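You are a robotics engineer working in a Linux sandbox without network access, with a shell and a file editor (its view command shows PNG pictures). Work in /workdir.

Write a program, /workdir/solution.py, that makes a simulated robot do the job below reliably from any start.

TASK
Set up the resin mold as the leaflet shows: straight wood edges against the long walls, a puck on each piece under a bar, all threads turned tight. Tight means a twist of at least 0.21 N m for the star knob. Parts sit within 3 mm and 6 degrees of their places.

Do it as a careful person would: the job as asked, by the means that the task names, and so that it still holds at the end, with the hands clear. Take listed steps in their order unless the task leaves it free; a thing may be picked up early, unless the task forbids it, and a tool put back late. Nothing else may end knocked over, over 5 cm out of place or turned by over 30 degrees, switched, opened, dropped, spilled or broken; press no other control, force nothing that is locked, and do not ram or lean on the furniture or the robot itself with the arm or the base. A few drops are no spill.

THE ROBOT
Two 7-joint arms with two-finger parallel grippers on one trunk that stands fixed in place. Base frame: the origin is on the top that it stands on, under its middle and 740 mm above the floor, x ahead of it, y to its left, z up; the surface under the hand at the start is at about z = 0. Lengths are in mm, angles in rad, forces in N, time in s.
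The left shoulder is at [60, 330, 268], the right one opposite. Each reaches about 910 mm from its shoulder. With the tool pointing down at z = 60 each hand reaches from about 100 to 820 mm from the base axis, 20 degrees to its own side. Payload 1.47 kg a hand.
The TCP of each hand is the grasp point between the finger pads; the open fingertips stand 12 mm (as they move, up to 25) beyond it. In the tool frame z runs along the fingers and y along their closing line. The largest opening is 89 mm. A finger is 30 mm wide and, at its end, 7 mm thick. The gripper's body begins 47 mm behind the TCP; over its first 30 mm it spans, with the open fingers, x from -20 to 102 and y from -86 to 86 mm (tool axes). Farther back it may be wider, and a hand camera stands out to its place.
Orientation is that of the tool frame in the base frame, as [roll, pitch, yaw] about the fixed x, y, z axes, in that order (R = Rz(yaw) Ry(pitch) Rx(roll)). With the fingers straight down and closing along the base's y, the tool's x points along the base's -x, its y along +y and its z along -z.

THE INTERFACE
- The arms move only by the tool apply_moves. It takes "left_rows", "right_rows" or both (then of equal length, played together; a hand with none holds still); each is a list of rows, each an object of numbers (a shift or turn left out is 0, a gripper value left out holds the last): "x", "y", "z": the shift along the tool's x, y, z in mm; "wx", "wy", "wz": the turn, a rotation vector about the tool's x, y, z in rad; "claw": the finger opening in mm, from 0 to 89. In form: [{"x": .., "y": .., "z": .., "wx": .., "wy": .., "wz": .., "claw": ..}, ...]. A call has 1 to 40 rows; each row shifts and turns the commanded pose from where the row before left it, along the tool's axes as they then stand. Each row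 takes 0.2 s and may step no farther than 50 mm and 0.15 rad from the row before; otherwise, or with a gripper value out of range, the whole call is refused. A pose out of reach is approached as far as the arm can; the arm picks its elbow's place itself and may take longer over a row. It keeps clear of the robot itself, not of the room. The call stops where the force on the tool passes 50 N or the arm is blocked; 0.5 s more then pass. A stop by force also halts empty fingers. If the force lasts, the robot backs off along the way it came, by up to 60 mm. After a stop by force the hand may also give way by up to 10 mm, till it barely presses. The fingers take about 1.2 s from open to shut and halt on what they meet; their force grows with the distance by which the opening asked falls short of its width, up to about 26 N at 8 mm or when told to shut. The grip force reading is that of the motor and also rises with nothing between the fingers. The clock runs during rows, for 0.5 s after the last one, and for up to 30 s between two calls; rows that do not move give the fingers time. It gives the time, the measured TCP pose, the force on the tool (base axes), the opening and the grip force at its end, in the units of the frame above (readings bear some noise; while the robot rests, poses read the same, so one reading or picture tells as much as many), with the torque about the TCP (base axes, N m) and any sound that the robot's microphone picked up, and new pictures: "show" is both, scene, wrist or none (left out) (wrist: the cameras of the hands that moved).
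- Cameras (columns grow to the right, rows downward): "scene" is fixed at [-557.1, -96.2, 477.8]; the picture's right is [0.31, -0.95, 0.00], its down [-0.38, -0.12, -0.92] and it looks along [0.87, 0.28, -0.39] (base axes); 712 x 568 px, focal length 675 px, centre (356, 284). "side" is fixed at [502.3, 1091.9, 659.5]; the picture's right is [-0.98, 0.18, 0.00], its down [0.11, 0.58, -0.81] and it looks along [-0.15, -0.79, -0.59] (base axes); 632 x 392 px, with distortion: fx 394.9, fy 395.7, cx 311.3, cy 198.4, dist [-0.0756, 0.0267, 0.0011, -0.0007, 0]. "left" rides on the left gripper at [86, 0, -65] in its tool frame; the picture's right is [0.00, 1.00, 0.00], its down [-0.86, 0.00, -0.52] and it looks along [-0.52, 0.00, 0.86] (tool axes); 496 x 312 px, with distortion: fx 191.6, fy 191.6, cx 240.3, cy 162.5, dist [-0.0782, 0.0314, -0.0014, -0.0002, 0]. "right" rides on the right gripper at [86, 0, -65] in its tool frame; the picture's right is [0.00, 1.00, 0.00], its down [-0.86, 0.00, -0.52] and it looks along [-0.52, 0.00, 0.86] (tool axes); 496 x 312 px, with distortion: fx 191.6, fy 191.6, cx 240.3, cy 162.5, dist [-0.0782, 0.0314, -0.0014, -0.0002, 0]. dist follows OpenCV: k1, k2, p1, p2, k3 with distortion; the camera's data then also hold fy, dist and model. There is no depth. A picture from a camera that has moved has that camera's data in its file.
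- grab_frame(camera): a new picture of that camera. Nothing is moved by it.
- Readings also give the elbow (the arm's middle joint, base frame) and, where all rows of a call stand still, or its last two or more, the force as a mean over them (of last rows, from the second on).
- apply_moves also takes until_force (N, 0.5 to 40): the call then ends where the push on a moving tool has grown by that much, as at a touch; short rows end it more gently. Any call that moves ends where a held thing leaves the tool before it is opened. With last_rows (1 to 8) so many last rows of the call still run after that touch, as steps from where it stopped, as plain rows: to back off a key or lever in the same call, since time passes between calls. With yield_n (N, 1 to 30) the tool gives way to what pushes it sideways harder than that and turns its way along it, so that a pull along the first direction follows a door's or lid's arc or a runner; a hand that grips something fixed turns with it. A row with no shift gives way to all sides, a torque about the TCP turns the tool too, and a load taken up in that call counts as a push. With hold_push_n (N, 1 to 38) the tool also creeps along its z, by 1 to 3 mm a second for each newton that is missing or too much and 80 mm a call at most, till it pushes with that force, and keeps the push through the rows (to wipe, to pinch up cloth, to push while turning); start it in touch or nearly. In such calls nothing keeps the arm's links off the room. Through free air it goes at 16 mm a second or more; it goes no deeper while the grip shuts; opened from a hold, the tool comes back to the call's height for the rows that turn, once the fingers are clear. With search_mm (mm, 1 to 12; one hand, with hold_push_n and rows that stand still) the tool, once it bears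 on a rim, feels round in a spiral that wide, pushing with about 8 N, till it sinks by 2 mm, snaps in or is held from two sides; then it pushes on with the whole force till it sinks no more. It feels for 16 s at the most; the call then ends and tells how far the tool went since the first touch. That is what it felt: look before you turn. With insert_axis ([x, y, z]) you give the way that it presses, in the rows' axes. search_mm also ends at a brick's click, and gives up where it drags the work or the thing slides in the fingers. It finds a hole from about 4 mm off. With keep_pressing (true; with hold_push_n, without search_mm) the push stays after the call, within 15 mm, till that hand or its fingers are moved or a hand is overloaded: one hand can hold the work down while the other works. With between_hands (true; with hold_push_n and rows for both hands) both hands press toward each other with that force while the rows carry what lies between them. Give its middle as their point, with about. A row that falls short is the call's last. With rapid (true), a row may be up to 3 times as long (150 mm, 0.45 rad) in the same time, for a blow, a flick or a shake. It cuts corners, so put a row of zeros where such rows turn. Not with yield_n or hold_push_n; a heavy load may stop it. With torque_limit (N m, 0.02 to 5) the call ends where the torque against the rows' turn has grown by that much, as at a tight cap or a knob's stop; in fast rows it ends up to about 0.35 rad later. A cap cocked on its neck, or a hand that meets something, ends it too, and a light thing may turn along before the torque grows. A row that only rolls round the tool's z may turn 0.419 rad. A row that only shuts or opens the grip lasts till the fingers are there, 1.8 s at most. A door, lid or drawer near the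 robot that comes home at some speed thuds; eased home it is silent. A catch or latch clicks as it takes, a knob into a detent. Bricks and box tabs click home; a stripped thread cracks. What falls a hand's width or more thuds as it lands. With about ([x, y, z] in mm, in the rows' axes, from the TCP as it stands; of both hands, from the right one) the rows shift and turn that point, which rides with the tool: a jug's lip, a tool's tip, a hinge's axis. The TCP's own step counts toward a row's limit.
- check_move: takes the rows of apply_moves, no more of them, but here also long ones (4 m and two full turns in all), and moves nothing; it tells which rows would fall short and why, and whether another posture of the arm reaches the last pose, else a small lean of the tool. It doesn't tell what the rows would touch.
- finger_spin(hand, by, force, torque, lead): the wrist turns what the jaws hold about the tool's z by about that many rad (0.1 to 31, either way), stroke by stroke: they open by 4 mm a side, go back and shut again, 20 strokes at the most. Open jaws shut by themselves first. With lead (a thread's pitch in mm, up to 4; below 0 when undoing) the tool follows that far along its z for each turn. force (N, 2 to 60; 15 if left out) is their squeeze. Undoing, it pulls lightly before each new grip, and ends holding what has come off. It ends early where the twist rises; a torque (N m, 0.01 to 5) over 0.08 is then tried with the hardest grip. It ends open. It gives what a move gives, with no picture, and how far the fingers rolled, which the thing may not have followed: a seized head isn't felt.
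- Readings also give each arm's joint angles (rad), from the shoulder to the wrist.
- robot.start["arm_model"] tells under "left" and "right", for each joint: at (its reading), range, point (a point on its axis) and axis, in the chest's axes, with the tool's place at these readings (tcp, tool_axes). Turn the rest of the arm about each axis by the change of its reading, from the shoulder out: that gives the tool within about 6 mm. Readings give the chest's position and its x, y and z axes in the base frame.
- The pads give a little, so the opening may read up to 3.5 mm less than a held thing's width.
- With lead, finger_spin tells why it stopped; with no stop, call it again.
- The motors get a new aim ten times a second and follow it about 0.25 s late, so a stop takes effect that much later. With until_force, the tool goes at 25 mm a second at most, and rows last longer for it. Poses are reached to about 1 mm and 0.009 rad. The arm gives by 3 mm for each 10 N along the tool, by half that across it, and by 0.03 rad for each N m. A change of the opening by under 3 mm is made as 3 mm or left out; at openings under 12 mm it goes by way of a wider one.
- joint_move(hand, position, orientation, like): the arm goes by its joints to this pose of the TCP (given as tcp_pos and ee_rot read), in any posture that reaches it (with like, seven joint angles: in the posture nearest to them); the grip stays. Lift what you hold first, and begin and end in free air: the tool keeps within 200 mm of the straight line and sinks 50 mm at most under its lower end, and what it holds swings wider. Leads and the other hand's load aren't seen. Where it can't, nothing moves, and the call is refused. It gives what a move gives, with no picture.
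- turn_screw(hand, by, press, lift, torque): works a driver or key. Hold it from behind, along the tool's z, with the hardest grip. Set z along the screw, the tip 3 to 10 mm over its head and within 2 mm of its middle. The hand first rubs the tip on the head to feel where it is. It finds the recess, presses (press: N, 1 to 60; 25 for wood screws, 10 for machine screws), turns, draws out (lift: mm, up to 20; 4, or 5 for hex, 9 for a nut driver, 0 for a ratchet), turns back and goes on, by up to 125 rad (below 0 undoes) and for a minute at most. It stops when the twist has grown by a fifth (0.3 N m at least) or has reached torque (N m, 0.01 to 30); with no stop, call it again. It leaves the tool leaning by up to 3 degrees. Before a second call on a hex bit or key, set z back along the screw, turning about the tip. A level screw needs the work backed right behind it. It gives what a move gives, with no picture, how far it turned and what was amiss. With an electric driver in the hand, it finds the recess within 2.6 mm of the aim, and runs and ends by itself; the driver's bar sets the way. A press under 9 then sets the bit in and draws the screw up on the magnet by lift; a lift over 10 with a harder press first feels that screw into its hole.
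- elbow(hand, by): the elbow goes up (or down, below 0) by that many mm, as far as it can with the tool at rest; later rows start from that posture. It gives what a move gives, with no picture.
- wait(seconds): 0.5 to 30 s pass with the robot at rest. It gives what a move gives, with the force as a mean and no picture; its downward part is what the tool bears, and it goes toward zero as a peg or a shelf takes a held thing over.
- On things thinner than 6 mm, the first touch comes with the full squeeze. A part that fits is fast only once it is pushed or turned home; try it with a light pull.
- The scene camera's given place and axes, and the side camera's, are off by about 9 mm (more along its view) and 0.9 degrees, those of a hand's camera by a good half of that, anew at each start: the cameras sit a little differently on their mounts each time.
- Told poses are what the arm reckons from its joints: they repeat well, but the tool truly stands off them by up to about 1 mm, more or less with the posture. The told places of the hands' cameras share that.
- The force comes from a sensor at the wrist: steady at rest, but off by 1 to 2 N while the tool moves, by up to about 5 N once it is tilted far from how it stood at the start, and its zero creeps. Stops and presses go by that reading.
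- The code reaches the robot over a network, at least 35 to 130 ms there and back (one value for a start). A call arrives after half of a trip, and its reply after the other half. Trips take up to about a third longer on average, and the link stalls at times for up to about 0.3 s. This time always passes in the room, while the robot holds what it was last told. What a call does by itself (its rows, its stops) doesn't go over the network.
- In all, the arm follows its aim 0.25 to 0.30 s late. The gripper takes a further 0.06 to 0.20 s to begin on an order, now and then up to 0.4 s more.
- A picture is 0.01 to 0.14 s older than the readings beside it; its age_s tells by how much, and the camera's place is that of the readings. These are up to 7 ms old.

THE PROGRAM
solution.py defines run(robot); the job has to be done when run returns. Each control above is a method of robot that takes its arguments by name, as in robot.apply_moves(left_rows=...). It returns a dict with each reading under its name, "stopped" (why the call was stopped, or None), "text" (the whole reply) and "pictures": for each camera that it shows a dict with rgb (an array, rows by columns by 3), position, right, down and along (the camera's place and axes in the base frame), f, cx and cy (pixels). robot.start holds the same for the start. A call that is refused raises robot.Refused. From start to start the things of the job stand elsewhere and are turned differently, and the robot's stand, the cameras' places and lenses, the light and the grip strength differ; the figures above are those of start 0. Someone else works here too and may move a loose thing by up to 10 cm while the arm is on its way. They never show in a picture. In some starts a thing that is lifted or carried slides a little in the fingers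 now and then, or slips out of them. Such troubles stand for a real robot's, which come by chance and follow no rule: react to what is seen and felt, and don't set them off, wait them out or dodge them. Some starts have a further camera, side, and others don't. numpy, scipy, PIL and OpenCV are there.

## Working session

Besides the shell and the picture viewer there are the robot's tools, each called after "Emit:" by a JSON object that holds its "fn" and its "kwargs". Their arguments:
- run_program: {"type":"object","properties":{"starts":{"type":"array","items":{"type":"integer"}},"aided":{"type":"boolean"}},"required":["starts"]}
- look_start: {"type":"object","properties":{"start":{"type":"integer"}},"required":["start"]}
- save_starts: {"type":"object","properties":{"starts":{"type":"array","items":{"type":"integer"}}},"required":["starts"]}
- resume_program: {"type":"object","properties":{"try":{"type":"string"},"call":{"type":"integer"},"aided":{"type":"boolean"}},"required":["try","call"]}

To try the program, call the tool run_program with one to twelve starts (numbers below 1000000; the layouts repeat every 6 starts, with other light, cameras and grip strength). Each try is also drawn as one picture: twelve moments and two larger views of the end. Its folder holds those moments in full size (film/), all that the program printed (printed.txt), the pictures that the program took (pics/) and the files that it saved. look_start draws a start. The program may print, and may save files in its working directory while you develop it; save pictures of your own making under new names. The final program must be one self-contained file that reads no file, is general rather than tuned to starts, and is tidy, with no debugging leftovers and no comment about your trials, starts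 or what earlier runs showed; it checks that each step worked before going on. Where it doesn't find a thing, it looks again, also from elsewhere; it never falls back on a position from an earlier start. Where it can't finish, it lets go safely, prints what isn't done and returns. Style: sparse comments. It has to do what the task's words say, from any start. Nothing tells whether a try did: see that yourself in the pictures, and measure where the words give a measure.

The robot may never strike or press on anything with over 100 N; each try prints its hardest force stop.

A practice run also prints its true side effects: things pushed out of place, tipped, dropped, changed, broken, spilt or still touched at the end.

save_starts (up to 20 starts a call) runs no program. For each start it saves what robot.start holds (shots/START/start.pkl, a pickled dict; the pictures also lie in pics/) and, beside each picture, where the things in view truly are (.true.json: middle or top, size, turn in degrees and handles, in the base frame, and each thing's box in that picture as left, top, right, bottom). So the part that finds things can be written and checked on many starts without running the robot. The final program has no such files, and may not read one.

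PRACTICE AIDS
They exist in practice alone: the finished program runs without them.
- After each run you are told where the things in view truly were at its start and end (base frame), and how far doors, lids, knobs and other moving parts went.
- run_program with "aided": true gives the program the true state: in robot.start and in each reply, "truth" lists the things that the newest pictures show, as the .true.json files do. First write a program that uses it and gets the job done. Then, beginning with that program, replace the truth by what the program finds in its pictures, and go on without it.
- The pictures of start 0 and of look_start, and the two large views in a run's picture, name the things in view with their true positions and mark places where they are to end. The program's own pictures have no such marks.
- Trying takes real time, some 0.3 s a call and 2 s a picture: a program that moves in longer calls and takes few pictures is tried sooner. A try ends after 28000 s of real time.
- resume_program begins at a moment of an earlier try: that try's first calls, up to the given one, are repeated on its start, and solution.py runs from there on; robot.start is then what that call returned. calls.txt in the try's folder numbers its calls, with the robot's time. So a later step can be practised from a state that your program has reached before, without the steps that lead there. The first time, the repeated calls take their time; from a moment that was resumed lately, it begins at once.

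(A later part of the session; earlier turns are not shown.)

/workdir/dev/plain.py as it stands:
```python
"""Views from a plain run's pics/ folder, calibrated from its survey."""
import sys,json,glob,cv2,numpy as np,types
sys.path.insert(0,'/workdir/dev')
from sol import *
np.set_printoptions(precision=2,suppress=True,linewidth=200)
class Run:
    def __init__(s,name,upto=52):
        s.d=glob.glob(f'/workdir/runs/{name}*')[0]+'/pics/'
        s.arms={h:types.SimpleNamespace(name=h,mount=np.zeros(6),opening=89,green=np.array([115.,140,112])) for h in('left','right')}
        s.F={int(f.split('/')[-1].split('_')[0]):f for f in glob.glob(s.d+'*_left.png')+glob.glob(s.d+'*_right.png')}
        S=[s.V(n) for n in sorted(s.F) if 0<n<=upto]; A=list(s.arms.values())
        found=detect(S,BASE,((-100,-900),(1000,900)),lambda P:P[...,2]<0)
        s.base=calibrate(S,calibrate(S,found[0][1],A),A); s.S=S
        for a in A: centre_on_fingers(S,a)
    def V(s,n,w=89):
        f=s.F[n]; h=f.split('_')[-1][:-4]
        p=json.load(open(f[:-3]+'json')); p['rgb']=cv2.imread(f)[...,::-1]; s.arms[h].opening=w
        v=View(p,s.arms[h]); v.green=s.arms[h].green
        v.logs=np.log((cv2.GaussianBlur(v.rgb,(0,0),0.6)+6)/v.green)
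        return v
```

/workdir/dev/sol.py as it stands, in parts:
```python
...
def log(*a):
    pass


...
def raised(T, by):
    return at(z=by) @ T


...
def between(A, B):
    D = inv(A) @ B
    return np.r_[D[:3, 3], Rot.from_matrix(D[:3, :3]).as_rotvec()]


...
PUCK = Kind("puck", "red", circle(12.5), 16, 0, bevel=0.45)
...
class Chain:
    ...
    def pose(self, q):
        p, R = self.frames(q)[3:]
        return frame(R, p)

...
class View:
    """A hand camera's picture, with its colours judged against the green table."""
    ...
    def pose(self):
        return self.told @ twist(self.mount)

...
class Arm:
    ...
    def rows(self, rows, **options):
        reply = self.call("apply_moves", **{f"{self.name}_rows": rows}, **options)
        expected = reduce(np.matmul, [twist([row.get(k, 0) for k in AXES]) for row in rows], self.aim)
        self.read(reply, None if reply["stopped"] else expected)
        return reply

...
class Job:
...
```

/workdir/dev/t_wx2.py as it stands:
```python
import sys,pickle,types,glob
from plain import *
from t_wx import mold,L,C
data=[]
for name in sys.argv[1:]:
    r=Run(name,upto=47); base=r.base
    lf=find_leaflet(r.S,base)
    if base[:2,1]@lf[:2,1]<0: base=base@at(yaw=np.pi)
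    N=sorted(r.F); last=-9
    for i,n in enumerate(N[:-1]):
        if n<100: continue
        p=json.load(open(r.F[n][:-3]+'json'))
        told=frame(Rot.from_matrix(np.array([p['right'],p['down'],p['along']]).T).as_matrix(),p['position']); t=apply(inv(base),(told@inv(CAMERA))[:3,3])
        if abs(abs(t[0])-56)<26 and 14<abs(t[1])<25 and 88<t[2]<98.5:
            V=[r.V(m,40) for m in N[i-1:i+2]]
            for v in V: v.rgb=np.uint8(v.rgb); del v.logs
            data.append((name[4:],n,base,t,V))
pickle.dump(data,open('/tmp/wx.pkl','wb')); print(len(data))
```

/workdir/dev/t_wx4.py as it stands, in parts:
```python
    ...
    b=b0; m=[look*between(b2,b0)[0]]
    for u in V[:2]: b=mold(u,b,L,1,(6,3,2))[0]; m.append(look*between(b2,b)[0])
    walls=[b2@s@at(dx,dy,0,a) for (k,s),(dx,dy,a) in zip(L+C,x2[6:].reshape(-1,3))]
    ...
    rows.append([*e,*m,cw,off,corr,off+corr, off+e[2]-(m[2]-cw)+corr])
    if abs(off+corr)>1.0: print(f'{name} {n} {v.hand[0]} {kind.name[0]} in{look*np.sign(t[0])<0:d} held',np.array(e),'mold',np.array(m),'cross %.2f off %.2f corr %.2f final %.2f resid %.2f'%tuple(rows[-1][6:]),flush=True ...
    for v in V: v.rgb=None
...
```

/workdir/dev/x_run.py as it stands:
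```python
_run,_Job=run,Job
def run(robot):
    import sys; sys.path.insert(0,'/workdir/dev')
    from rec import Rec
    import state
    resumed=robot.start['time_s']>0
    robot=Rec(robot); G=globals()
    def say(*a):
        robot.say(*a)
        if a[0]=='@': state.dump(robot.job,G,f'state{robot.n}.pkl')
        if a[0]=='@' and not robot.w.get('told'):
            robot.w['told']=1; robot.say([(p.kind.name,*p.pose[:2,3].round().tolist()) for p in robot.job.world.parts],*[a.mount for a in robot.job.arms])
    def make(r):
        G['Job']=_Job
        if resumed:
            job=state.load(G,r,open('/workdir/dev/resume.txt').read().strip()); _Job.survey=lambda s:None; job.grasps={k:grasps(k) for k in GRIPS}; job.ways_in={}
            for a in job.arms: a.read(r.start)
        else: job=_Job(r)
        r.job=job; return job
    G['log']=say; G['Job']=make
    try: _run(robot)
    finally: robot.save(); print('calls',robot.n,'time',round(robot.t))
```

Emit:
{"fn": "run_program", "kwargs": {"starts": [102,98,103,104,105,106]}}

```text
start 102: the program ran to its end; ended at 1654 s after 762 calls; force stops 0; side effects: none; picture: runs/037_start102/film.png
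truly, at the start (base frame, mm): mold base middle [388.0, 201.0, 40.0], turned -129.0 degrees; long wall middle [524.0, 534.0, 20.0], turned -112.0 degrees; long wall middle [573.0, 452.0, 20.0], turned -135.0 degrees; cross wall middle [576.0, 360.0, 20.0], turned -60.0 degrees; cross wall middle [615.0, 318.0, 20.0], turned -57.0 degrees; cross wall middle [772.0, 396.0, 20.0], turned -14.0 degrees; walnut piece middle [139.0, 281.0, 12.0], turned -133.0 degrees; red puck middle [289.0, -127.0, 8.0], turned -123.0 degrees; walnut piece middle [80.0, 147.0, 12.0], turned -121.0 degrees; red puck middle [46.0, -141.0, 8.0], turned -111.0 degrees; maple piece middle [186.0, 60.0, 12.0], turned -142.0 degrees; red puck middle [228.0, -180.0, 8.0], turned -121.0 degrees; maple piece middle [89.0, -43.0, 12.0], turned -138.0 degrees; red puck middle [306.0, -202.0, 8.0], turned -142.0 degrees; clamp bar middle [237.0, -8.0, 5.0], turned -51.0 degrees; clamp bar middle [273.0, -42.0, 5.0], turned -45.0 degrees
truly, at the end (base frame, mm): mold base middle [388.0, 199.0, 40.0], turned -129.0 degrees; long wall middle [440.0, 156.0, 35.0], turned 51.0 degrees; long wall middle [334.0, 242.0, 35.0], turned -129.0 degrees; cross wall middle [458.0, 287.0, 35.0], turned -129.0 degrees; cross wall middle [387.0, 199.0, 35.0], turned -129.0 degrees; cross wall middle [317.0, 112.0, 35.0], turned -129.0 degrees; walnut piece middle [393.0, 266.0, 27.0], turned -129.0 degrees; red puck middle [391.0, 268.0, 47.0], turned 48.0 degrees; walnut piece middle [323.0, 178.0, 27.0], turned -129.0 degrees; red puck middle [454.0, 217.0, 47.0], turned 31.0 degrees; maple piece middle [380.0, 131.0, 27.0], turned 51.0 degrees; red puck middle [321.0, 181.0, 47.0], turned 81.0 degrees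; maple piece middle [451.0, 218.0, 27.0], turned 51.0 degrees; red puck middle [384.0, 130.0, 47.0], turned -61.0 degrees; clamp bar middle [423.0, 242.0, 60.0], turned -129.0 degrees; clamp bar middle [352.0, 155.0, 60.0], turned 51.0 degrees
Trying again: the walnut piece is not where it was
Trying again: the right arm cannot go on: it found no way there; nothing moved
Trying again: the walnut piece was not gripped
The mold is set up.

start 98: the program ran to its end; ended at 1444 s after 685 calls; force stops 0; side effects: none; picture: runs/037_start98/film.png
truly, at the start (base frame, mm): mold base middle [371.0, 217.0, 40.0], turned -137.0 degrees; long wall middle [525.0, 508.0, 20.0], turned -150.0 degrees; long wall middle [598.0, 484.0, 20.0], turned -134.0 degrees; cross wall middle [554.0, 381.0, 20.0], turned -46.0 degrees; cross wall middle [629.0, 331.0, 20.0], turned -54.0 degrees; cross wall middle [706.0, 505.0, 20.0], turned -49.0 degrees; walnut piece middle [137.0, 189.0, 12.0], turned -133.0 degrees; red puck middle [297.0, -109.0, 8.0], turned -169.0 degrees; walnut piece middle [33.0, 186.0, 12.0], turned -120.0 degrees; red puck middle [106.0, -127.0, 8.0], turned -166.0 degrees; maple piece middle [187.0, 61.0, 12.0], turned -134.0 degrees; red puck middle [272.0, -153.0, 8.0], turned -133.0 degrees; maple piece middle [83.0, -69.0, 12.0], turned -132.0 degrees; red puck middle [189.0, -144.0, 8.0], turned -160.0 degrees; clamp bar middle [247.0, -8.0, 5.0], turned -47.0 degrees; clamp bar middle [273.0, -42.0, 5.0], turned -45.0 degrees
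truly, at the end (base frame, mm): mold base middle [370.0, 216.0, 40.0], turned -137.0 degrees; long wall middle [323.0, 266.0, 35.0], turned -137.0 degrees; long wall middle [416.0, 165.0, 35.0], turned 43.0 degrees; cross wall middle [452.0, 292.0, 35.0], turned 43.0 degrees; cross wall middle [370.0, 215.0, 35.0], turned 43.0 degrees; cross wall middle [289.0, 138.0, 35.0], turned -137.0 degrees; walnut piece middle [302.0, 205.0, 27.0], turned -137.0 degrees; red puck middle [383.0, 284.0, 47.0], turned -6.0 degrees; walnut piece middle [385.0, 281.0, 27.0], turned -137.0 degrees; red puck middle [356.0, 147.0, 47.0], turned 147.0 degrees; maple piece middle [436.0, 226.0, 27.0], turned 43.0 degrees; red puck middle [302.0, 208.0, 47.0], turned 89.0 degrees; maple piece middle [354.0, 149.0, 27.0], turned 43.0 degrees; red puck middle [438.0, 225.0, 47.0], turned -146.0 degrees; clamp bar middle [412.0, 254.0, 60.0], turned 43.0 degrees; clamp bar middle [329.0, 178.0, 60.0], turned 43.0 degrees
Trying again: the walnut piece has turned in the fingers
The mold is set up.

start 103: the program ran to its end; ended at 1394 s after 637 calls; force stops 0; side effects: none; picture: runs/037_start103/film.png
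truly, at the start (base frame, mm): mold base middle [384.0, 144.0, 40.0], turned -139.0 degrees; long wall middle [470.0, 461.0, 20.0], turned -103.0 degrees; long wall middle [576.0, 396.0, 20.0], turned -131.0 degrees; cross wall middle [567.0, 288.0, 20.0], turned -31.0 degrees; cross wall middle [611.0, 233.0, 20.0], turned -38.0 degrees; cross wall middle [765.0, 348.0, 20.0], turned -21.0 degrees; walnut piece middle [92.0, 153.0, 12.0], turned -150.0 degrees; red puck middle [253.0, -223.0, 8.0], turned -141.0 degrees; walnut piece middle [143.0, 53.0, 12.0], turned -167.0 degrees; red puck middle [114.0, -189.0, 8.0], turned -150.0 degrees; maple piece middle [200.0, -10.0, 12.0], turned -134.0 degrees; red puck middle [328.0, -230.0, 8.0], turned -121.0 degrees; maple piece middle [69.0, -112.0, 12.0], turned -131.0 degrees; red puck middle [136.0, -280.0, 8.0], turned -151.0 degrees; clamp bar middle [227.0, -69.0, 5.0], turned -45.0 degrees; clamp bar middle [262.0, -118.0, 5.0], turned -47.0 degrees
truly, at the end (base frame, mm): mold base middle [384.0, 144.0, 40.0], turned -139.0 degrees; long wall middle [339.0, 195.0, 35.0], turned -139.0 degrees; long wall middle [429.0, 93.0, 35.0], turned 42.0 degrees; cross wall middle [385.0, 143.0, 35.0], turned -139.0 degrees; cross wall middle [300.0, 69.0, 35.0], turned -139.0 degrees; cross wall middle [469.0, 218.0, 35.0], turned -139.0 degrees; walnut piece middle [317.0, 134.0, 27.0], turned -139.0 degrees; red puck middle [316.0, 137.0, 47.0], turned 110.0 degrees; walnut piece middle [402.0, 208.0, 27.0], turned -139.0 degrees; red puck middle [453.0, 150.0, 47.0], turned -140.0 degrees; maple piece middle [366.0, 78.0, 27.0], turned 42.0 degrees; red puck middle [369.0, 76.0, 47.0], turned 100.0 degrees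; maple piece middle [450.0, 153.0, 27.0], turned 42.0 degrees; red puck middle [400.0, 211.0, 47.0], turned 100.0 degrees; clamp bar middle [342.0, 107.0, 60.0], turned -139.0 degrees; clamp bar middle [427.0, 180.0, 60.0], turned -139.0 degrees
Trying again: the clamp bar is not where it was
The mold is set up.

start 104: the program ran to its end; ended at 1376 s after 598 calls; force stops 0; side effects: none; picture: runs/037_start104/film.png
truly, at the start (base frame, mm): mold base middle [371.0, 217.0, 40.0], turned -137.0 degrees; long wall middle [525.0, 508.0, 20.0], turned -150.0 degrees; long wall middle [598.0, 484.0, 20.0], turned -134.0 degrees; cross wall middle [554.0, 381.0, 20.0], turned -46.0 degrees; cross wall middle [629.0, 331.0, 20.0], turned -54.0 degrees; cross wall middle [706.0, 505.0, 20.0], turned -49.0 degrees; walnut piece middle [137.0, 189.0, 12.0], turned -133.0 degrees; red puck middle [297.0, -109.0, 8.0], turned -169.0 degrees; walnut piece middle [33.0, 186.0, 12.0], turned -120.0 degrees; red puck middle [106.0, -127.0, 8.0], turned -166.0 degrees; maple piece middle [187.0, 61.0, 12.0], turned -134.0 degrees; red puck middle [272.0, -153.0, 8.0], turned -133.0 degrees; maple piece middle [83.0, -69.0, 12.0], turned -132.0 degrees; red puck middle [189.0, -144.0, 8.0], turned -160.0 degrees; clamp bar middle [247.0, -8.0, 5.0], turned -47.0 degrees; clamp bar middle [273.0, -42.0, 5.0], turned -45.0 degrees
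truly, at the end (base frame, mm): mold base middle [369.0, 218.0, 40.0], turned -138.0 degrees; long wall middle [322.0, 268.0, 35.0], turned -138.0 degrees; long wall middle [414.0, 168.0, 35.0], turned 42.0 degrees; cross wall middle [451.0, 293.0, 35.0], turned 42.0 degrees; cross wall middle [368.0, 218.0, 35.0], turned 42.0 degrees; cross wall middle [285.0, 142.0, 35.0], turned -138.0 degrees; walnut piece middle [302.0, 205.0, 27.0], turned -138.0 degrees; red puck middle [300.0, 209.0, 47.0], turned -7.0 degrees; walnut piece middle [385.0, 281.0, 27.0], turned -138.0 degrees; red puck middle [438.0, 226.0, 47.0], turned -34.0 degrees; maple piece middle [434.0, 227.0, 27.0], turned 42.0 degrees; red puck middle [354.0, 150.0, 47.0], turned 59.0 degrees; maple piece middle [351.0, 152.0, 27.0], turned 42.0 degrees; red puck middle [383.0, 286.0, 47.0], turned 33.0 degrees; clamp bar middle [410.0, 255.0, 60.0], turned 42.0 degrees; clamp bar middle [328.0, 180.0, 60.0], turned 42.0 degrees
The mold is set up.

start 105: the program ran to its end; ended at 1482 s after 690 calls; force stops 0; side effects: none; picture: runs/037_start105/film.png
truly, at the start (base frame, mm): mold base middle [440.0, -156.0, 40.0], turned -40.0 degrees; long wall middle [119.0, -5.0, 20.0], turned -50.0 degrees; long wall middle [159.0, 48.0, 20.0], turned -49.0 degrees; cross wall middle [271.0, 5.0, 20.0], turned 45.0 degrees; cross wall middle [267.0, 59.0, 20.0], turned 42.0 degrees; cross wall middle [159.0, 116.0, 20.0], turned 50.0 degrees; walnut piece middle [432.0, -466.0, 12.0], turned -46.0 degrees; red puck middle [804.0, -346.0, 8.0], turned -61.0 degrees; walnut piece middle [616.0, -542.0, 12.0], turned -7.0 degrees; red puck middle [785.0, -500.0, 8.0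], turned -17.0 degrees; maple piece middle [563.0, -375.0, 12.0], turned -45.0 degrees; red puck middle [730.0, -431.0, 8.0], turned -10.0 degrees; maple piece middle [664.0, -462.0, 12.0], turned -49.0 degrees; red puck middle [868.0, -420.0, 8.0], turned -33.0 degrees; clamp bar middle [647.0, -344.0, 5.0], turned 35.0 degrees; clamp bar middle [691.0, -285.0, 5.0], turned 48.0 degrees
truly, at the end (base frame, mm): mold base middle [439.0, -154.0, 40.0], turned -41.0 degrees; long wall middle [485.0, -103.0, 35.0], turned 139.0 degrees; long wall middle [394.0, -205.0, 35.0], turned -42.0 degrees; cross wall middle [524.0, -228.0, 35.0], turned -42.0 degrees; cross wall middle [355.0, -80.0, 35.0], turned -42.0 degrees; cross wall middle [440.0, -154.0, 35.0], turned -42.0 degrees; walnut piece middle [373.0, -145.0, 27.0], turned -42.0 degrees; red puck middle [423.0, -86.0, 47.0], turned -13.0 degrees; walnut piece middle [457.0, -220.0, 27.0], turned -42.0 degrees; red puck middle [456.0, -222.0, 47.0], turned -148.0 degrees; maple piece middle [507.0, -164.0, 27.0], turned 139.0 degrees; red puck middle [508.0, -160.0, 47.0], turned 68.0 degrees; maple piece middle [423.0, -90.0, 27.0], turned 139.0 degrees; red puck middle [371.0, -148.0, 47.0], turned -165.0 degrees; clamp bar middle [396.0, -118.0, 60.0], turned 139.0 degrees; clamp bar middle [481.0, -191.0, 60.0], turned 139.0 degrees
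The mold is set up.

start 106: the program ran to its end; ended at 1564 s after 718 calls; force stops 0; side effects: none; picture: runs/037_start106/film.png
truly, at the start (base frame, mm): mold base middle [374.0, 197.0, 40.0], turned -134.0 degrees; long wall middle [498.0, 518.0, 20.0], turned -154.0 degrees; long wall middle [590.0, 477.0, 20.0], turned -133.0 degrees; cross wall middle [556.0, 374.0, 20.0], turned -43.0 degrees; cross wall middle [655.0, 332.0, 20.0], turned -60.0 degrees; cross wall middle [744.0, 455.0, 20.0], turned -61.0 degrees; walnut piece middle [143.0, 178.0, 12.0], turned -155.0 degrees; red puck middle [203.0, -180.0, 8.0], turned -119.0 degrees; walnut piece middle [24.0, 116.0, 12.0], turned -137.0 degrees; red puck middle [26.0, -94.0, 8.0], turned -157.0 degrees; maple piece middle [213.0, 59.0, 12.0], turned -134.0 degrees; red puck middle [324.0, -125.0, 8.0], turned -111.0 degrees; maple piece middle [101.0, -29.0, 12.0], turned -133.0 degrees; red puck middle [77.0, -146.0, 8.0], turned -106.0 degrees; clamp bar middle [229.0, -12.0, 5.0], turned -36.0 degrees; clamp bar middle [280.0, -64.0, 5.0], turned -44.0 degrees
truly, at the end (base frame, mm): mold base middle [374.0, 196.0, 40.0], turned -134.0 degrees; long wall middle [324.0, 243.0, 35.0], turned -134.0 degrees; long wall middle [422.0, 149.0, 35.0], turned 47.0 degrees; cross wall middle [451.0, 277.0, 35.0], turned -134.0 degrees; cross wall middle [374.0, 196.0, 35.0], turned -133.0 degrees; cross wall middle [296.0, 115.0, 35.0], turned -134.0 degrees; walnut piece middle [308.0, 181.0, 27.0], turned -134.0 degrees; red puck middle [441.0, 210.0, 47.0], turned -102.0 degrees; walnut piece middle [384.0, 262.0, 27.0], turned -134.0 degrees; red puck middle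 [384.0, 265.0, 47.0], turned -164.0 degrees; maple piece middle [438.0, 211.0, 27.0], turned 47.0 degrees; red puck middle [307.0, 183.0, 47.0], turned 57.0 degrees; maple piece middle [361.0, 129.0, 27.0], turned 47.0 degrees; red puck middle [363.0, 129.0, 47.0], turned -89.0 degrees; clamp bar middle [412.0, 237.0, 60.0], turned 47.0 degrees; clamp bar middle [336.0, 156.0, 60.0], turned -134.0 degrees
Trying again: the right arm cannot go on: it found no way there; nothing moved
Trying again: the maple piece has turned in the fingers
The mold is set up.
```

```bash
cd /workdir && cat >> dev/ends.txt <<'E'
102 388 199 -129 L 440 156 51 334 242 -129 C 458 287 -129 387 199 -129 317 112 -129 W 393 266 -129 323 178 -129 M 380 131 51 451 218 51 P 391 268 454 217 321 181 384 130 B 423 242 -129 352 155 51
98 370 216 -137 L 323 266 -137 416 165 43 C 452 292 43 370 215 43 289 138 -137 W 302 205 -137 385 281 -137 M 436 226 43 354 149 43 P 383 284 356 147 302 208 438 225 B 412 254 43 329 178 43
103 384 144 -138.7 L 339 195 -139 429 93 42 C 385 143 -139 300 69 -139 469 218 -139 W 317 134 -139 402 208 -139 M 366 78 42 450 153 42 P 316 137 453 150 369 76 400 211 B 342 107 -139 427 180 -139
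104 369 218 -138 L 322 268 -138 414 168 42 C 451 293 42 368 218 42 285 142 -138 W 302 205 -138 385 281 -138 M 434 227 42 351 152 42 P 300 209 438 226 354 150 383 286 B 410 255 42 328 180 42
105 439 -154 -41.4 L 485 -103 139 394 -205 -42 C 524 -228 -42 355 -80 -42 440 -154 -42 W 373 -145 -42 457 -220 -42 M 507 -164 139 423 -90 139 P 423 -86 456 -222 508 -160 371 -148 B 396 -118 139 481 -191 139
106 374 196 -133.6 L 324 243 -134 422 149 47 C 451 277 -134 374 196 -133 296 115 -134 W 308 181 -134 384 262 -134 M 438 211 47 361 129 47 P 441 210 384 265 307 183 363 129 B 412 237 47 336 156 -134
E
tail -6 dev/ends.txt | python tools/chk.py; cd dev; OMP_NUM_THREADS=1 python t_wx2.py $(cd ../runs; ls -d 037_*); sed -e 's/b=mold(u,b,L,1/b=mold(u,b,L+C,1/' -e 's/if abs(off+corr)>1.0: print/print/' t_wx4.py > t_wx8.py; OMP_NUM_THREADS=1 python t_wx8.py
```

```text
102 slots 15 frame -129.0 L 1.2/0 C 1.1/0 W 1.2/0 M 2.1/0 P 1.2/0 B 0.9/0
98 slots 15 frame -137.0 L 1.3/0 C 1.9/0 W 1.5/0 M 1.5/0 P 1.6/0 B 1.1/0
103 slots 15 frame -138.7 L 0.1/1 C 1.4/0 W 1.3/0 M 1.1/1 P 1.2/0 B 1.3/0
104 slots 15 frame -138.0 L 1.6/0 C 1.3/0 W 3.4/0 M 1.8/0 P 1.4/0 B 0.8/0
105 slots 15 frame -41.4 L 1.0/1 C 1.0/1 W 1.2/1 M 1.7/0 P 1.7/0 B 1.4/0
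106 slots 15 frame -133.6 L 1.2/1 C 0.8/1 W 1.5/0 M 1.8/1 P 1.8/0 B 0.8/1
26
start102 224 r w in1 held [-0.39 -0.05 -0.26] mold [-0.02 -0.03  0.11] cross 0.10 off -0.57 corr 0.28 final -0.29 resid -0.56
start102 415 r w in0 held [1.28 0.89 0.28] mold [-0.32 -0.33  0.11] cross 0.25 off -0.47 corr 0.33 final -0.14 resid 0.28
start102 450 l m in1 held [ 0.54  0.   -0.27] mold [0.11 0.1  0.01] cross 0.04 off 1.02 corr -0.11 final 0.91 resid 0.67
start102 502 r m in0 held [-0.32 -0.08  0.02] mold [0.27 0.27 0.19] cross 0.10 off 0.03 corr -0.23 final -0.21 resid -0.27
start103 213 l w in0 held [0.18 0.05 0.01] mold [-0.15 -0.14  0.02] cross 0.06 off -0.00 corr 0.18 final 0.18 resid 0.22
start103 248 r w in1 held [ 0.11 -0.14 -0.13] mold [-0.19 -0.17  0.07] cross 0.07 off -0.89 corr 1.63 final 0.73 resid 0.59
start103 280 r m in1 held [ 0.67 -0.25 -0.21] mold [-0.05 -0.04 -0.05] cross 0.08 off 1.07 corr -0.90 final 0.17 resid 0.10
start103 313 r m in0 held [0.63 0.11 0.05] mold [0.01 0.01 0.14] cross 0.18 off 0.83 corr -0.67 final 0.16 resid 0.25
start104 199 r w in1 held [0.62 0.35 0.14] mold [-0.26 -0.22 -0.11] cross -0.01 off -1.00 corr 0.32 final -0.68 resid -0.44
start104 237 r w in1 held [-0.46 -0.51 -0.54] mold [-0.06 -0.09  0.07] cross -0.02 off 0.92 corr -0.44 final 0.48 resid -0.16
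start104 272 l m in0 held [-0.01  0.05  0.04] mold [-0.2 -0.2  0.1] cross -0.07 off 0.66 corr 0.05 final 0.70 resid 0.58
start104 327 l m in0 held [-0.88 -0.77 -0.59] mold [0.47 0.47 0.31] cross 0.11 off 1.29 corr 0.75 final 2.05 resid 1.25
start105 243 r w in1 held [4.81 0.11 0.14] mold [ 0.46  0.35 -0.09] cross 0.06 off -2.70 corr 0.58 final -2.12 resid -1.83
start105 276 r w in0 held [8.79 9.93 9.94] mold [0.79 0.72 0.42] cross 0.07 off -1.24 corr -0.57 final -1.81 resid 7.77
start105 308 r m in1 held [2.05 1.24 1.35] mold [0.64 0.65 0.14] cross -0.00 off -1.86 corr 0.64 final -1.22 resid -0.01
start105 340 r m in1 held [ 3.68 -0.45 -0.43] mold [ 0.22  0.18 -0.02] cross -0.05 off -0.70 corr 0.40 final -0.30 resid -0.77
start106 198 r w in1 held [ 0.15 -0.08 -0.01] mold [ 0.27  0.27 -0.16] cross 0.08 off -1.56 corr 0.69 final -0.87 resid -0.64
start106 298 r w in0 held [-0.46  0.8   0.82] mold [0.54 0.54 0.05] cross -0.13 off -2.06 corr -0.12 final -2.18 resid -1.54
start106 332 l m in0 held [-0.32  0.15  0.05] mold [-0.08 -0.07 -0.02] cross 0.14 off 0.88 corr -0.38 final 0.50 resid 0.72
start106 386 r m in0 held [-0.68 -0.14 -0.  ] mold [1.01 1.02 0.88] cross 0.19 off -1.05 corr 2.64 final 1.58 resid 0.89
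start106 425 r m in0 held [-0.08  0.01  0.09] mold [0.99 1.01 0.9 ] cross 0.28 off -0.30 corr -0.41 final -0.71 resid -1.24
start98 203 r w in1 held [-0.16  0.14  0.13] mold [ 0.42  0.42 -0.03] cross -0.06 off 1.16 corr -0.32 final 0.84 resid 0.94
start98 244 r w in1 held [-2.4  -2.17 -1.69] mold [ 0.23  0.22 -0.08] cross 0.03 off 1.10 corr -0.56 final 0.54 resid -1.05
start98 302 r w in1 held [-1.05 -1.01 -0.59] mold [0.21 0.21 0.15] cross -0.12 off 2.95 corr -0.80 final 2.15 resid 1.29
start98 344 l m in0 held [0.64 0.06 0.02] mold [-0.06 -0.07  0.01] cross 0.08 off 0.27 corr -0.75 final -0.48 resid -0.39
start98 398 l m in1 held [0.37 0.17 0.22] mold [0.2  0.19 0.07] cross -0.01 off 1.65 corr -0.33 final 1.32 resid 1.45
[ 0.67  0.32  0.33  0.21  0.2   0.12  0.06 -0.02  0.07  0.05  0.31]
[2.14 2.02 1.99 0.36 0.36 0.25 0.1  1.3  0.77 1.12 1.72]
```

```bash
cd /workdir && cat dev/x_one.py dev/limit.txt; cat dev/rec.py | head -60; cat tools/build.py
```

```text
_adv=Job.advance
def advance(self,kind,slots,n=[0]):
    n[0]+=1
    if n[0]>int(open('/workdir/dev/limit.txt').read()): raise KeyboardInterrupt
    return _adv(self,kind,slots)
Job.advance=advance
_run0=run
def run(robot):
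    try: _run0(robot)
    except KeyboardInterrupt: pass
2
import pickle, time, traceback
class Rec:
    """Dev wrapper: logs calls, keeps pictures."""
    def __init__(s, robot):
        s._r=robot; s.Refused=robot.Refused; s.start=dict(robot.start); s.log=[]; s.pics=[]; s.w={}; s.n=0
        if 'arm_model' not in s.start: s.start['arm_model']=pickle.load(open('/workdir/shots/0/start.pkl','rb'))['arm_model']
        s.t=s.start['time_s']; s.note(s.start); s.f=open('trace.txt','w')
    job=None; g=None
    def say(s,*a):
        import numpy as np
        def f(x):
            if isinstance(x,np.ndarray):
                if x.shape==(6,): return '['+' '.join(f'{v:.1f}' for v in x[:3])+'|'+' '.join(f'{v*1e3:.0f}' for v in x[3:])+']'
                return '['+' '.join(f'{v:.4g}' for v in x.round(2).ravel())+']'
            return f'{x:.2f}' if isinstance(x,float) else str(x)
        s.g=s.g or open('log.txt','w')
        print(f'c{s.n} p{len(s.pics)-1}',*map(f,a),file=s.g,flush=True)
    def ctx(s):
        j=s.job
        if j is None: return None
        return dict(mount={a.name:a.mount.copy() for a in j.arms},green={a.name:a.green.copy() for a in j.arms},held={a.name:a.held and (a.held.kind.name,a.in_hand.copy()) for a in j.arms},
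                    base=j.world.base,parts=[(p.kind.name,p.pose.copy(),p.slot) for p in j.world.parts],call=s.n+1,stack=[f.name for f in traceback.extract_stack()[-10:-4]])
    def note(s,r):
        s.t=r.get('time_s',s.t)
        for h in ('left','right'):
            if h+'_gripper_width' in r: s.w[h]=r[h+'_gripper_width']
            if h in (r.get('pictures') or {}): s.pics.append((h,r['pictures'][h],s.w.get(h,89),s.t,s.ctx()))
        if r.get('truth'): s.truth=r['truth']
    def __getattr__(s,name):
        def call(**k):
            t=time.time()
            try: r=getattr(s._r,name)(**k)
            except s.Refused as e:
                s.n+=1; print(s.n,'REFUSED',name,{a:b for a,b in k.items() if 'rows' not in a},e,file=s.f,flush=True); raise
            s.note(r); s.n+=1; s.last=r
            h=k.get('hand') or k.get('camera') or ('left' if 'left_rows' in k else 'right' if 'right_rows' in k else '')
            opt={a:(len(b) if 'rows' in a and isinstance(b,list) else b) for a,b in k.items() if a not in('hand','position','orientation','like','camera')}
            line=f"{s.n} t={s.t:.1f} {name} {h} {opt} real={time.time()-t:.1f}"
            if h and h+'_tcp_pos' in r: line+=f" p={r[h+'_tcp_pos']} F={r[h+'_wrist_force']} T={r[h+'_torque']} w={r[h+'_gripper_width']} g={r[h+'_finger_force']} q={[round(v,2) for v in r[h+'_joint angles']]}"
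            if 'like' in k: line+=f" like={[round(v,2) for v in k['like']]}"
            if r.get('stopped'): line+=f" STOP {r['stopped']}"
            if 'leant' in r.get('text','') or 'short' in r.get('text','') or name in('finger_spin',) or 'search_mm' in k or 'sound' in r.get('text','') or 'heard' in r.get('text',''): line+=' TEXT '+' | '.join(l for l in r['text'].splitlines() if not l.startswith(('left_','right_','chest','time_s')))
            print(line,file=s.f,flush=True)
            return r
        return call
    def save(s): pickle.dump(s.pics,open('pics.pkl','wb'))
import glob,re,sys
# build.py [extra files appended]; writes solution.py (without extras: plain, log calls stripped) and dev/sol.py
src=''.join(open(f).read() for f in sorted(glob.glob('/workdir/src/m*.py')))
open('/workdir/dev/sol.py','w').write(src)
if len(sys.argv)==1:
    src=re.sub(r'(?m)^ *log\(.*\n','',src.replace('def log(*a):\n    pass\n\n\n',''))
compile(src,'solution.py','exec')
open('/workdir/solution.py','w').write(src+''.join('\n\n'+open(f).read() for f in sys.argv[1:]))
print(src.count('\n'),'lines')
```

```bash
cd /workdir && cat > dev/x_wood.py <<'E'
_adv,_lower=Job.advance,Job.lower
def advance(self,kind,slots):
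    if kind is PUCK: raise KeyboardInterrupt
    return _adv(self,kind,slots)
def lower(self,arm,T):
    v=View(arm.rows([{}], show="wrist")["pictures"][arm.name], arm)
    T0=raised(T,v.tool[2,3]-T[2,3])
    log('before lowering: told',between(T0,v.tool),'aim',between(T0,arm.aim),'bias',arm.bias)
    left=_lower(self,arm,T)
    log('after lowering',between(raised(T,arm.pose[2,3]-T[2,3]),arm.pose))
    return left
Job.advance,Job.lower=advance,lower
_run0=run
def run(robot):
    try: _run0(robot)
    except KeyboardInterrupt: pass
E
python tools/build.py dev/x_run.py dev/x_wood.py
```

```text
2153 lines
```

Emit:
{"fn": "run_program", "kwargs": {"starts": [98,105,106]}}

```text
start 98: the program ran to its end; ended at 703 s after 373 calls; force stops 0; side effects: none; picture: runs/038_start98/film.png
truly, at the start (base frame, mm): mold base middle [371.0, 217.0, 40.0], turned -137.0 degrees; long wall middle [525.0, 508.0, 20.0], turned -150.0 degrees; long wall middle [598.0, 484.0, 20.0], turned -134.0 degrees; cross wall middle [554.0, 381.0, 20.0], turned -46.0 degrees; cross wall middle [629.0, 331.0, 20.0], turned -54.0 degrees; cross wall middle [706.0, 505.0, 20.0], turned -49.0 degrees; walnut piece middle [137.0, 189.0, 12.0], turned -133.0 degrees; red puck middle [297.0, -109.0, 8.0], turned -169.0 degrees; walnut piece middle [33.0, 186.0, 12.0], turned -120.0 degrees; red puck middle [106.0, -127.0, 8.0], turned -166.0 degrees; maple piece middle [187.0, 61.0, 12.0], turned -134.0 degrees; red puck middle [272.0, -153.0, 8.0], turned -133.0 degrees; maple piece middle [83.0, -69.0, 12.0], turned -132.0 degrees; red puck middle [189.0, -144.0, 8.0], turned -160.0 degrees; clamp bar middle [247.0, -8.0, 5.0], turned -47.0 degrees; clamp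 bar middle [273.0, -42.0, 5.0], turned -45.0 degrees
truly, at the end (base frame, mm): mold base middle [371.0, 217.0, 40.0], turned -137.0 degrees; long wall middle [324.0, 267.0, 35.0], turned -137.0 degrees; long wall middle [417.0, 166.0, 35.0], turned 43.0 degrees; cross wall middle [453.0, 293.0, 35.0], turned 43.0 degrees; cross wall middle [371.0, 216.0, 35.0], turned 43.0 degrees; cross wall middle [289.0, 140.0, 35.0], turned -138.0 degrees; walnut piece middle [304.0, 206.0, 27.0], turned -138.0 degrees; red puck middle [297.0, -109.0, 8.0], turned -169.0 degrees; walnut piece middle [387.0, 279.0, 27.0], turned -138.0 degrees; red puck middle [106.0, -127.0, 8.0], turned -166.0 degrees; maple piece middle [436.0, 227.0, 27.0], turned 43.0 degrees; red puck middle [272.0, -153.0, 8.0], turned -133.0 degrees; maple piece middle [355.0, 150.0, 27.0], turned 43.0 degrees; red puck middle [189.0, -144.0, 8.0], turned -160.0 degrees; clamp bar middle [247.0, -8.0, 5.0], turned -47.0 degrees; clamp bar middle [273.0, -42.0, 5.0], turned -45.0 degrees
Trying again: the walnut piece has turned in the fingers
Trying again: the right arm cannot go on: it found no way there; nothing moved
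Trying again: the right arm did not arrive: None
calls 373 time 702

start 105: the program ran to its end; ended at 690 s after 373 calls; force stops 0; side effects: none; picture: runs/038_start105/film.png
truly, at the start (base frame, mm): mold base middle [440.0, -156.0, 40.0], turned -40.0 degrees; long wall middle [119.0, -5.0, 20.0], turned -50.0 degrees; long wall middle [159.0, 48.0, 20.0], turned -49.0 degrees; cross wall middle [271.0, 5.0, 20.0], turned 45.0 degrees; cross wall middle [267.0, 59.0, 20.0], turned 42.0 degrees; cross wall middle [159.0, 116.0, 20.0], turned 50.0 degrees; walnut piece middle [432.0, -466.0, 12.0], turned -46.0 degrees; red puck middle [804.0, -346.0, 8.0], turned -61.0 degrees; walnut piece middle [616.0, -542.0, 12.0], turned -7.0 degrees; red puck middle [785.0, -500.0, 8.0], turned -17.0 degrees; maple piece middle [563.0, -375.0, 12.0], turned -45.0 degrees; red puck middle [730.0, -431.0, 8.0], turned -10.0 degrees; maple piece middle [664.0, -462.0, 12.0], turned -49.0 degrees; red puck middle [868.0, -420.0, 8.0], turned -33.0 degrees; clamp bar middle [647.0, -344.0, 5.0], turned 35.0 degrees; clamp bar middle [691.0, -285.0, 5.0], turned 48.0 degrees
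truly, at the end (base frame, mm): mold base middle [439.0, -156.0, 40.0], turned -41.0 degrees; long wall middle [394.0, -208.0, 35.0], turned -41.0 degrees; long wall middle [483.0, -105.0, 35.0], turned 139.0 degrees; cross wall middle [524.0, -229.0, 35.0], turned -41.0 degrees; cross wall middle [439.0, -156.0, 35.0], turned -41.0 degrees; cross wall middle [354.0, -83.0, 35.0], turned 139.0 degrees; walnut piece middle [372.0, -148.0, 27.0], turned -41.0 degrees; red puck middle [804.0, -346.0, 8.0], turned -61.0 degrees; walnut piece middle [457.0, -221.0, 27.0], turned -41.0 degrees; red puck middle [785.0, -500.0, 8.0], turned -17.0 degrees; maple piece middle [506.0, -165.0, 27.0], turned 139.0 degrees; red puck middle [730.0, -431.0, 8.0], turned -10.0 degrees; maple piece middle [421.0, -92.0, 27.0], turned 139.0 degrees; red puck middle [868.0, -420.0, 8.0], turned -33.0 degrees; clamp bar middle [647.0, -344.0, 5.0], turned 35.0 degrees; clamp bar middle [691.0, -285.0, 5.0], turned 48.0 degrees
calls 373 time 690

start 106: the program ran to its end; ended at 816 s after 431 calls; force stops 0; side effects: none; picture: runs/038_start106/film.png
truly, at the start (base frame, mm): mold base middle [374.0, 197.0, 40.0], turned -134.0 degrees; long wall middle [498.0, 518.0, 20.0], turned -154.0 degrees; long wall middle [590.0, 477.0, 20.0], turned -133.0 degrees; cross wall middle [556.0, 374.0, 20.0], turned -43.0 degrees; cross wall middle [655.0, 332.0, 20.0], turned -60.0 degrees; cross wall middle [744.0, 455.0, 20.0], turned -61.0 degrees; walnut piece middle [143.0, 178.0, 12.0], turned -155.0 degrees; red puck middle [203.0, -180.0, 8.0], turned -119.0 degrees; walnut piece middle [24.0, 116.0, 12.0], turned -137.0 degrees; red puck middle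 [26.0, -94.0, 8.0], turned -157.0 degrees; maple piece middle [213.0, 59.0, 12.0], turned -134.0 degrees; red puck middle [324.0, -125.0, 8.0], turned -111.0 degrees; maple piece middle [101.0, -29.0, 12.0], turned -133.0 degrees; red puck middle [77.0, -146.0, 8.0], turned -106.0 degrees; clamp bar middle [229.0, -12.0, 5.0], turned -36.0 degrees; clamp bar middle [280.0, -64.0, 5.0], turned -44.0 degrees
truly, at the end (base frame, mm): mold base middle [374.0, 197.0, 40.0], turned -134.0 degrees; long wall middle [325.0, 244.0, 35.0], turned -134.0 degrees; long wall middle [422.0, 149.0, 35.0], turned 46.0 degrees; cross wall middle [452.0, 277.0, 35.0], turned -134.0 degrees; cross wall middle [374.0, 197.0, 35.0], turned -134.0 degrees; cross wall middle [295.0, 116.0, 35.0], turned -134.0 degrees; walnut piece middle [307.0, 182.0, 27.0], turned -134.0 degrees; red puck middle [203.0, -180.0, 8.0], turned -119.0 degrees; walnut piece middle [385.0, 262.0, 27.0], turned -134.0 degrees; red puck middle [26.0, -94.0, 8.0], turned -157.0 degrees; maple piece middle [439.0, 211.0, 27.0], turned 46.0 degrees; red puck middle [324.0, -125.0, 8.0], turned -111.0 degrees; maple piece middle [361.0, 130.0, 27.0], turned 46.0 degrees; red puck middle [77.0, -146.0, 8.0], turned -106.0 degrees; clamp bar middle [229.0, -12.0, 5.0], turned -36.0 degrees; clamp bar middle [280.0, -64.0, 5.0], turned -44.0 degrees
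Trying again: the right arm cannot go on: it found no way there; nothing moved
Trying again: the maple piece has turned in the fingers
Trying again: the maple piece has turned in the fingers
calls 431 time 816
```

```bash
cd /workdir && python tools/build.py && for s in 98 106; do awk '/^.*(walnut|maple) piece (left|right)/{f=1} f' runs/038_start$s/log.txt | grep -v "pinch\|free z\|@\|left at\|rests\|traces" | cut -c1-135 | head -62; echo; done
```

```text
2130 lines
c155 p51 walnut piece right [137 189] -> [317 193] slot 1.00 1.80 2.60 [1.45 0.36 -0 2.25 -0.46 0.35 1.05] [1.13 0.45 0.01 2.07 -0.27 0
c168 p54 held [0.4 0.3 0.2|-0 0 -0] 53 [-0.1 0.4 2.2|-0 -10 1] 86
c168 p54 base [0.6 2.2 1.3|0 -0 -1] 297 [0.3 0.31]
c168 p54 off [2.2 -1.9 0.6|5 -12 -2]
c171 p55 held [-0.1 -0.1 0.0|0 0 1] 78 [-0.4 -0.0 1.0|0 25 3] 78
c171 p55 base [0.5 0.6 1.6|0 0 5] 257 [0.28 0.3]
c171 p55 off [0.8 0.1 0.2|-4 5 8]
c173 p56 before lowering: told [0.5 0.0 0.1|-1 3 -0] aim [0.1 -0.0 0.1|-1 2 -0] bias [-0.92 -0.36 0.36]
c174 p56 left 2.17
c175 p56 left 2.17
c175 p56 after lowering [0.4 -0.1 0.1|0 5 1]
c178 p57 base [-0.5 -0.2 1.2|0 -0 -5] 324 [0.27 0.31]
c181 p58 base [-0.7 -0.1 2.1|0 -0 1] 367 [0.29 0.22]
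c188 p59 base [0.2 0.1 2.0|0 -0 0] 359 [0.3 0.22]
c188 p59 misfit 2.19
c191 p60 base [-0.1 0.1 1.9|0 -0 -0] 359 [0.29 0.22]
c198 p61 base [0.1 0.2 2.0|0 -0 0] 355 [0.3 0.22]
c198 p61 walnut piece right [33 186] -> [401 267] slot 0.80 2.20 4.50 [1.05 0.49 0.61 2.1 -0.45 0.67 -2.22] [0.58 1.08 0.83 1.19 -0.78 
c213 p64 held [-0.7 -0.3 0.3|0 -0 2] 43 [-1.5 -0.1 0.8|0 16 7] 75
c213 p64 base [-1.1 -1.4 1.0|0 -0 3] 247 [0.31 0.32]
c213 p64 off [-0.5 -2.5 -0.0|-0 -16 -6]
c216 p65 held [0.1 -0.1 -0.0|0 0 0] 76 [0.2 -0.1 0.1|0 1 2] 73
c216 p65 base [-0.4 -0.0 1.7|0 -0 0] 211 [0.29 0.31]
c216 p65 off [1.2 0.3 0.0|2 -6 1]
c218 p66 before lowering: told [0.1 -0.1 0.0|0 3 1] aim [-0.2 -0.1 0.3|0 4 1] bias [-0.34 0.2 0.48]
c219 p66 left 23.85
c220 p66 left 23.75
c220 p66 after lowering [-0.6 0.6 -0.0|4 -0 3]
c222 p67 held [0.0 -0.0 -0.0|0 0 -0] 2 [1.8 0.1 -0.6|-0 23 1] 3
c222 p67 trouble the walnut piece has turned in the fingers
c230 p67 trouble the right arm cannot go on: it found no way there; nothing moved
c232 p68 held [-0.0 -0.0 0.0|0 0 0] 3 [0.7 -0.2 -1.9|0 4 -0] 5
c235 p69 before lowering: told [0.1 -0.1 0.0|-4 -8 -3] aim [-0.0 -0.2 0.6|-2 -4 -2] bias [-0.23 0.35 0.43]
c236 p69 left -1.00
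c236 p69 after lowering [0.3 -0.3 0.0|-3 -6 -2]
c244 p71 base [1.4 2.1 0.5|-0 0 -4] 582 [0.2 0.24] 579 581 582
c247 p72 walnut piece right [34 186] -> [402 267] slot 0.50 4.70 4.80 [0.64 0.8 1.09 2.04 -0.94 0.91 -1.93] [0.58 1.1 0.85 1.16 -0.8 1.
c261 p75 held [-0.3 0.1 0.1|-0 0 1] 46 [-0.2 0.1 1.7|-0 17 6] 80
c261 p75 base [-0.4 -2.0 0.9|0 -0 4] 240 [0.29 0.32]
c261 p75 off [0.6 -3.2 0.0|3 -17 -3]
c264 p76 held [0.1 -0.1 0.0|-0 0 0] 69 [3.3 0.1 2.6|-0 -23 -5] 77
c264 p76 base [-0.4 -0.1 1.7|0 -0 1] 209 [0.27 0.31]
c264 p76 off [0.7 0.5 0.0|0 2 -1]
c266 p77 before lowering: told [-0.3 -0.1 -0.0|-1 -0 -3] aim [-0.1 -0.1 0.1|0 1 -1] bias [-0.14 0.21 0.41]
c267 p77 left 34.94
c268 p77 left 24.24
c269 p77 left -1.06
c269 p77 after lowering [0.1 1.3 0.0|-4 -5 -2]
c271 p77 trouble the right arm did not arrive: None
c275 p78 base [1.6 1.2 0.6|-0 0 1] 494 [0.23 0.3] 492 494 481
c282 p80 base [-0.2 -3.0 0.0|-0 -0 -5] 407 [0.18 0.27]
c289 p81 base [-0.1 -0.2 0.2|0 -0 -2] 434 [0.16 0.23]
c289 p81 maple piece left [187 61] -> [426 241] slot 0.50 2.40 2.40 [1.06 -0.15 0.02 2.88 0.01 0.41 -1.27] [0.1 0.02 0.18 2.62 -0.01 0.
c302 p84 held [0.0 0.1 0.0|-0 -1 -0] 87 [0.2 0.1 0.3|-0 -5 -0] 87
c302 p84 base [0.2 -0.2 0.1|0 0 1] 322 [0.17 0.31]
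c302 p84 off [0.5 -0.4 -0.0|-2 1 2]
c305 p85 held [0.0 -0.0 0.1|-0 0 0] 80 [0.2 -0.0 0.4|-0 -2 0] 83
c305 p85 base [-0.3 -0.1 0.1|0 0 -1] 298 [0.13 0.29]
c305 p85 off [0.1 -0.4 -0.0|-2 0 2]
c307 p86 before lowering: told [0.8 0.2 -0.0|-2 1 1] aim [0.5 0.1 -0.1|-1 0 1] bias [0.05 -0.78 0.08]
c308 p86 left 0.19
c308 p86 after lowering [0.7 0.3 -0.0|-2 0 2]

c152 p49 walnut piece right [143 177] -> [323 169] slot 0.80 2.00 2.50 [1.49 0.41 -0.05 2.11 0.04 0.62 0.97] [1.03 0.49 0.07 1.93 -0.05
c166 p52 held [0.3 0.0 -0.1|-0 1 0] 83 [0.3 0.1 -0.1|-0 8 1] 88
c166 p52 base [-0.6 -1.7 -0.6|-0 -0 -2] 235 [0.34 0.31]
c166 p52 off [-0.2 1.9 0.0|-2 1 -3]
c169 p53 held [0.0 -0.1 -0.1|-0 1 1] 70 [-0.2 0.0 0.1|-0 9 0] 78
c169 p53 base [-0.3 -0.2 -0.7|-0 -0 -0] 208 [0.33 0.3]
c169 p53 off [-0.7 0.1 0.0|5 4 3]
c171 p54 before lowering: told [0.6 0.5 -0.0|-2 -0 3] aim [0.4 0.5 -0.1|-1 -1 2] bias [-0.03 -0.62 0.51]
c172 p54 left -0.54
c172 p54 after lowering [0.9 0.0 -0.0|-2 -1 3]
c175 p55 base [-0.2 -0.1 -0.4|-0 -0 -1] 266 [0.34 0.31]
c178 p56 base [-0.3 -0.1 -0.4|-0 -0 -2] 367 [0.28 0.22]
c185 p57 base [0.2 -0.0 -0.1|-0 -0 0] 357 [0.27 0.23]
c185 p57 walnut piece right [26 115] -> [400 252] slot 0.80 6.00 3.50 [0.32 1.48 1.57 2.26 -1.5 1.51 1.82] [1.02 0.84 0.04 1.34 -0.04 0
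c212 p59 trouble the right arm cannot go on: it found no way there; nothing moved
c215 p60 held [0.8 0.1 0.0|-0 0 1] 89 [1.1 0.1 -0.4|-0 -2 1] 89
c218 p61 before lowering: told [-0.7 -1.4 0.0|3 3 -3] aim [-0.3 -1.0 0.4|3 2 -2] bias [-0.14 -0.8 0.65]
c219 p61 left -0.36
c219 p61 after lowering [-0.5 -1.3 0.0|4 2 -2]
c228 p63 base [1.9 0.2 0.3|0 -0 -0] 509 [0.24 0.32] 509 508 509
c231 p64 walnut piece right [23 119] -> [399 251] slot 0.50 5.70 5.90 [0.33 1.49 1.58 2.23 -1.51 1.53 1.81] [0.51 1.07 0.89 1.28 -0.83 
c247 p67 held [0.7 0.0 -0.1|-0 1 1] 81 [1.0 0.1 -0.6|-0 4 4] 86
c247 p67 base [-0.6 0.1 -0.3|-0 -0 -1] 307 [0.2 0.32]
c247 p67 off [-1.4 -0.7 0.0|-1 4 -0]
c250 p68 held [0.2 0.1 0.1|-0 -0 0] 72 [0.2 0.1 0.2|-0 -1 -0] 74
c250 p68 base [-0.3 0.2 -0.4|-0 -0 1] 284 [0.17 0.33]
c250 p68 off [-0.0 0.2 0.0|4 -4 1]
c252 p69 before lowering: told [0.2 -0.1 -0.0|0 2 0] aim [-0.0 -0.1 -0.1|1 1 1] bias [0.03 -0.7 0.52]
c253 p69 left 0.02
c253 p69 after lowering [0.7 -0.2 -0.0|1 2 1]
c256 p70 base [0.0 -0.2 -0.4|-0 -0 1] 347 [0.21 0.34]
c261 p71 base [-0.5 0.9 -0.4|-0 -0 2] 488 [0.18 0.23]
c268 p72 base [-0.2 0.1 -0.1|-0 -0 0] 472 [0.18 0.22]
c268 p72 maple piece left [215 59] -> [429 224] slot 0.50 2.20 2.40 [1.03 -0.1 -0.03 2.83 -0.01 0.41 -1.32] [0.33 0.05 -0.01 2.59 0 0.5
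c280 p75 held [0.2 0.3 -0.1|-0 -0 1] 84 [0.3 0.3 -0.0|-0 -4 2] 84
c280 p75 base [0.2 0.0 -0.2|-0 -0 -0] 315 [0.2 0.3]
c280 p75 off [0.1 0.2 -0.0|0 5 -1]
c283 p76 held [0.0 0.0 0.1|-0 0 1] 87 [0.2 0.0 0.4|-0 -0 1] 86
c283 p76 base [0.1 -0.1 -0.3|-0 -0 1] 283 [0.16 0.29]
c283 p76 off [0.4 0.4 -0.0|4 -2 -2]
c285 p77 before lowering: told [0.7 -0.0 -0.0|-1 -3 1] aim [0.3 0.0 0.1|-1 -2 1] bias [-0.36 0.46 0.15]
c286 p77 left -0.14
c286 p77 after lowering [-0.2 0.6 0.0|-2 -3 1]
c289 p78 base [-0.3 0.1 -0.3|-0 -0 -1] 347 [0.19 0.3]
c292 p79 base [0.2 0.1 -0.5|-0 -0 0] 446 [0.19 0.27]
c299 p80 base [-0.1 -0.3 -0.4|-0 -0 0] 433 [0.2 0.29]
c299 p80 maple piece right [103 -31] -> [160 40] spot 2.20 1.60 2.50 [1.12 0.13 0.17 2.49 0.18 0.85 0.33] [1.27 0.37 -0.02 2.13 0.09 0.
c312 p83 held [0.4 0.0 0.2|-0 -0 1] 84 [1.8 -0.0 -0.3|-1 -9 3] 86
c315 p84 before lowering: told [0.2 -0.6 -0.1|-1 2 -0] aim [0.1 -0.6 0.1|-0 1 -0] bias [0.24 -0.7 0.71]
c316 p84 left -0.38
c316 p84 after lowering [0.3 -0.9 -0.1|-1 1 -0]
c319 p85 maple piece right [160 41] -> [351 143] slot 0.50 1.50 3.60 [1.44 0.16 -0.13 2.51 0.04 0.48 0.22] [0.15 0.79 1.01 1.9 -0.84 0.
c333 p88 held [-0.1 0.2 0.0|-0 -1 2] 74 [2.5 0.2 -1.8|-0 -24 0] 89
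c333 p88 base [1.9 -0.9 0.1|0 0 0] 197 [0.42 0.38]
c333 p88 off [-2.5 -0.2 -0.0|2 4 2]
c336 p89 held [-0.2 0.0 -0.1|-0 -0 2] 58 [2.5 0.1 -1.6|-0 -24 -0] 79
c336 p89 base [1.0 -0.1 -0.1|0 0 1] 167 [0.44 0.35]
c336 p89 off [-1.8 -0.5 -0.0|-2 -31 3]
c338 p90 before lowering: told [0.7 -0.1 0.0|-2 -1 -6] aim [0.2 -0.0 0.2|-1 1 -3] bias [0.54 -0.29 0.58]
c339 p90 left 36.23
c340 p90 left 25.43
c341 p90 left 25.73
```

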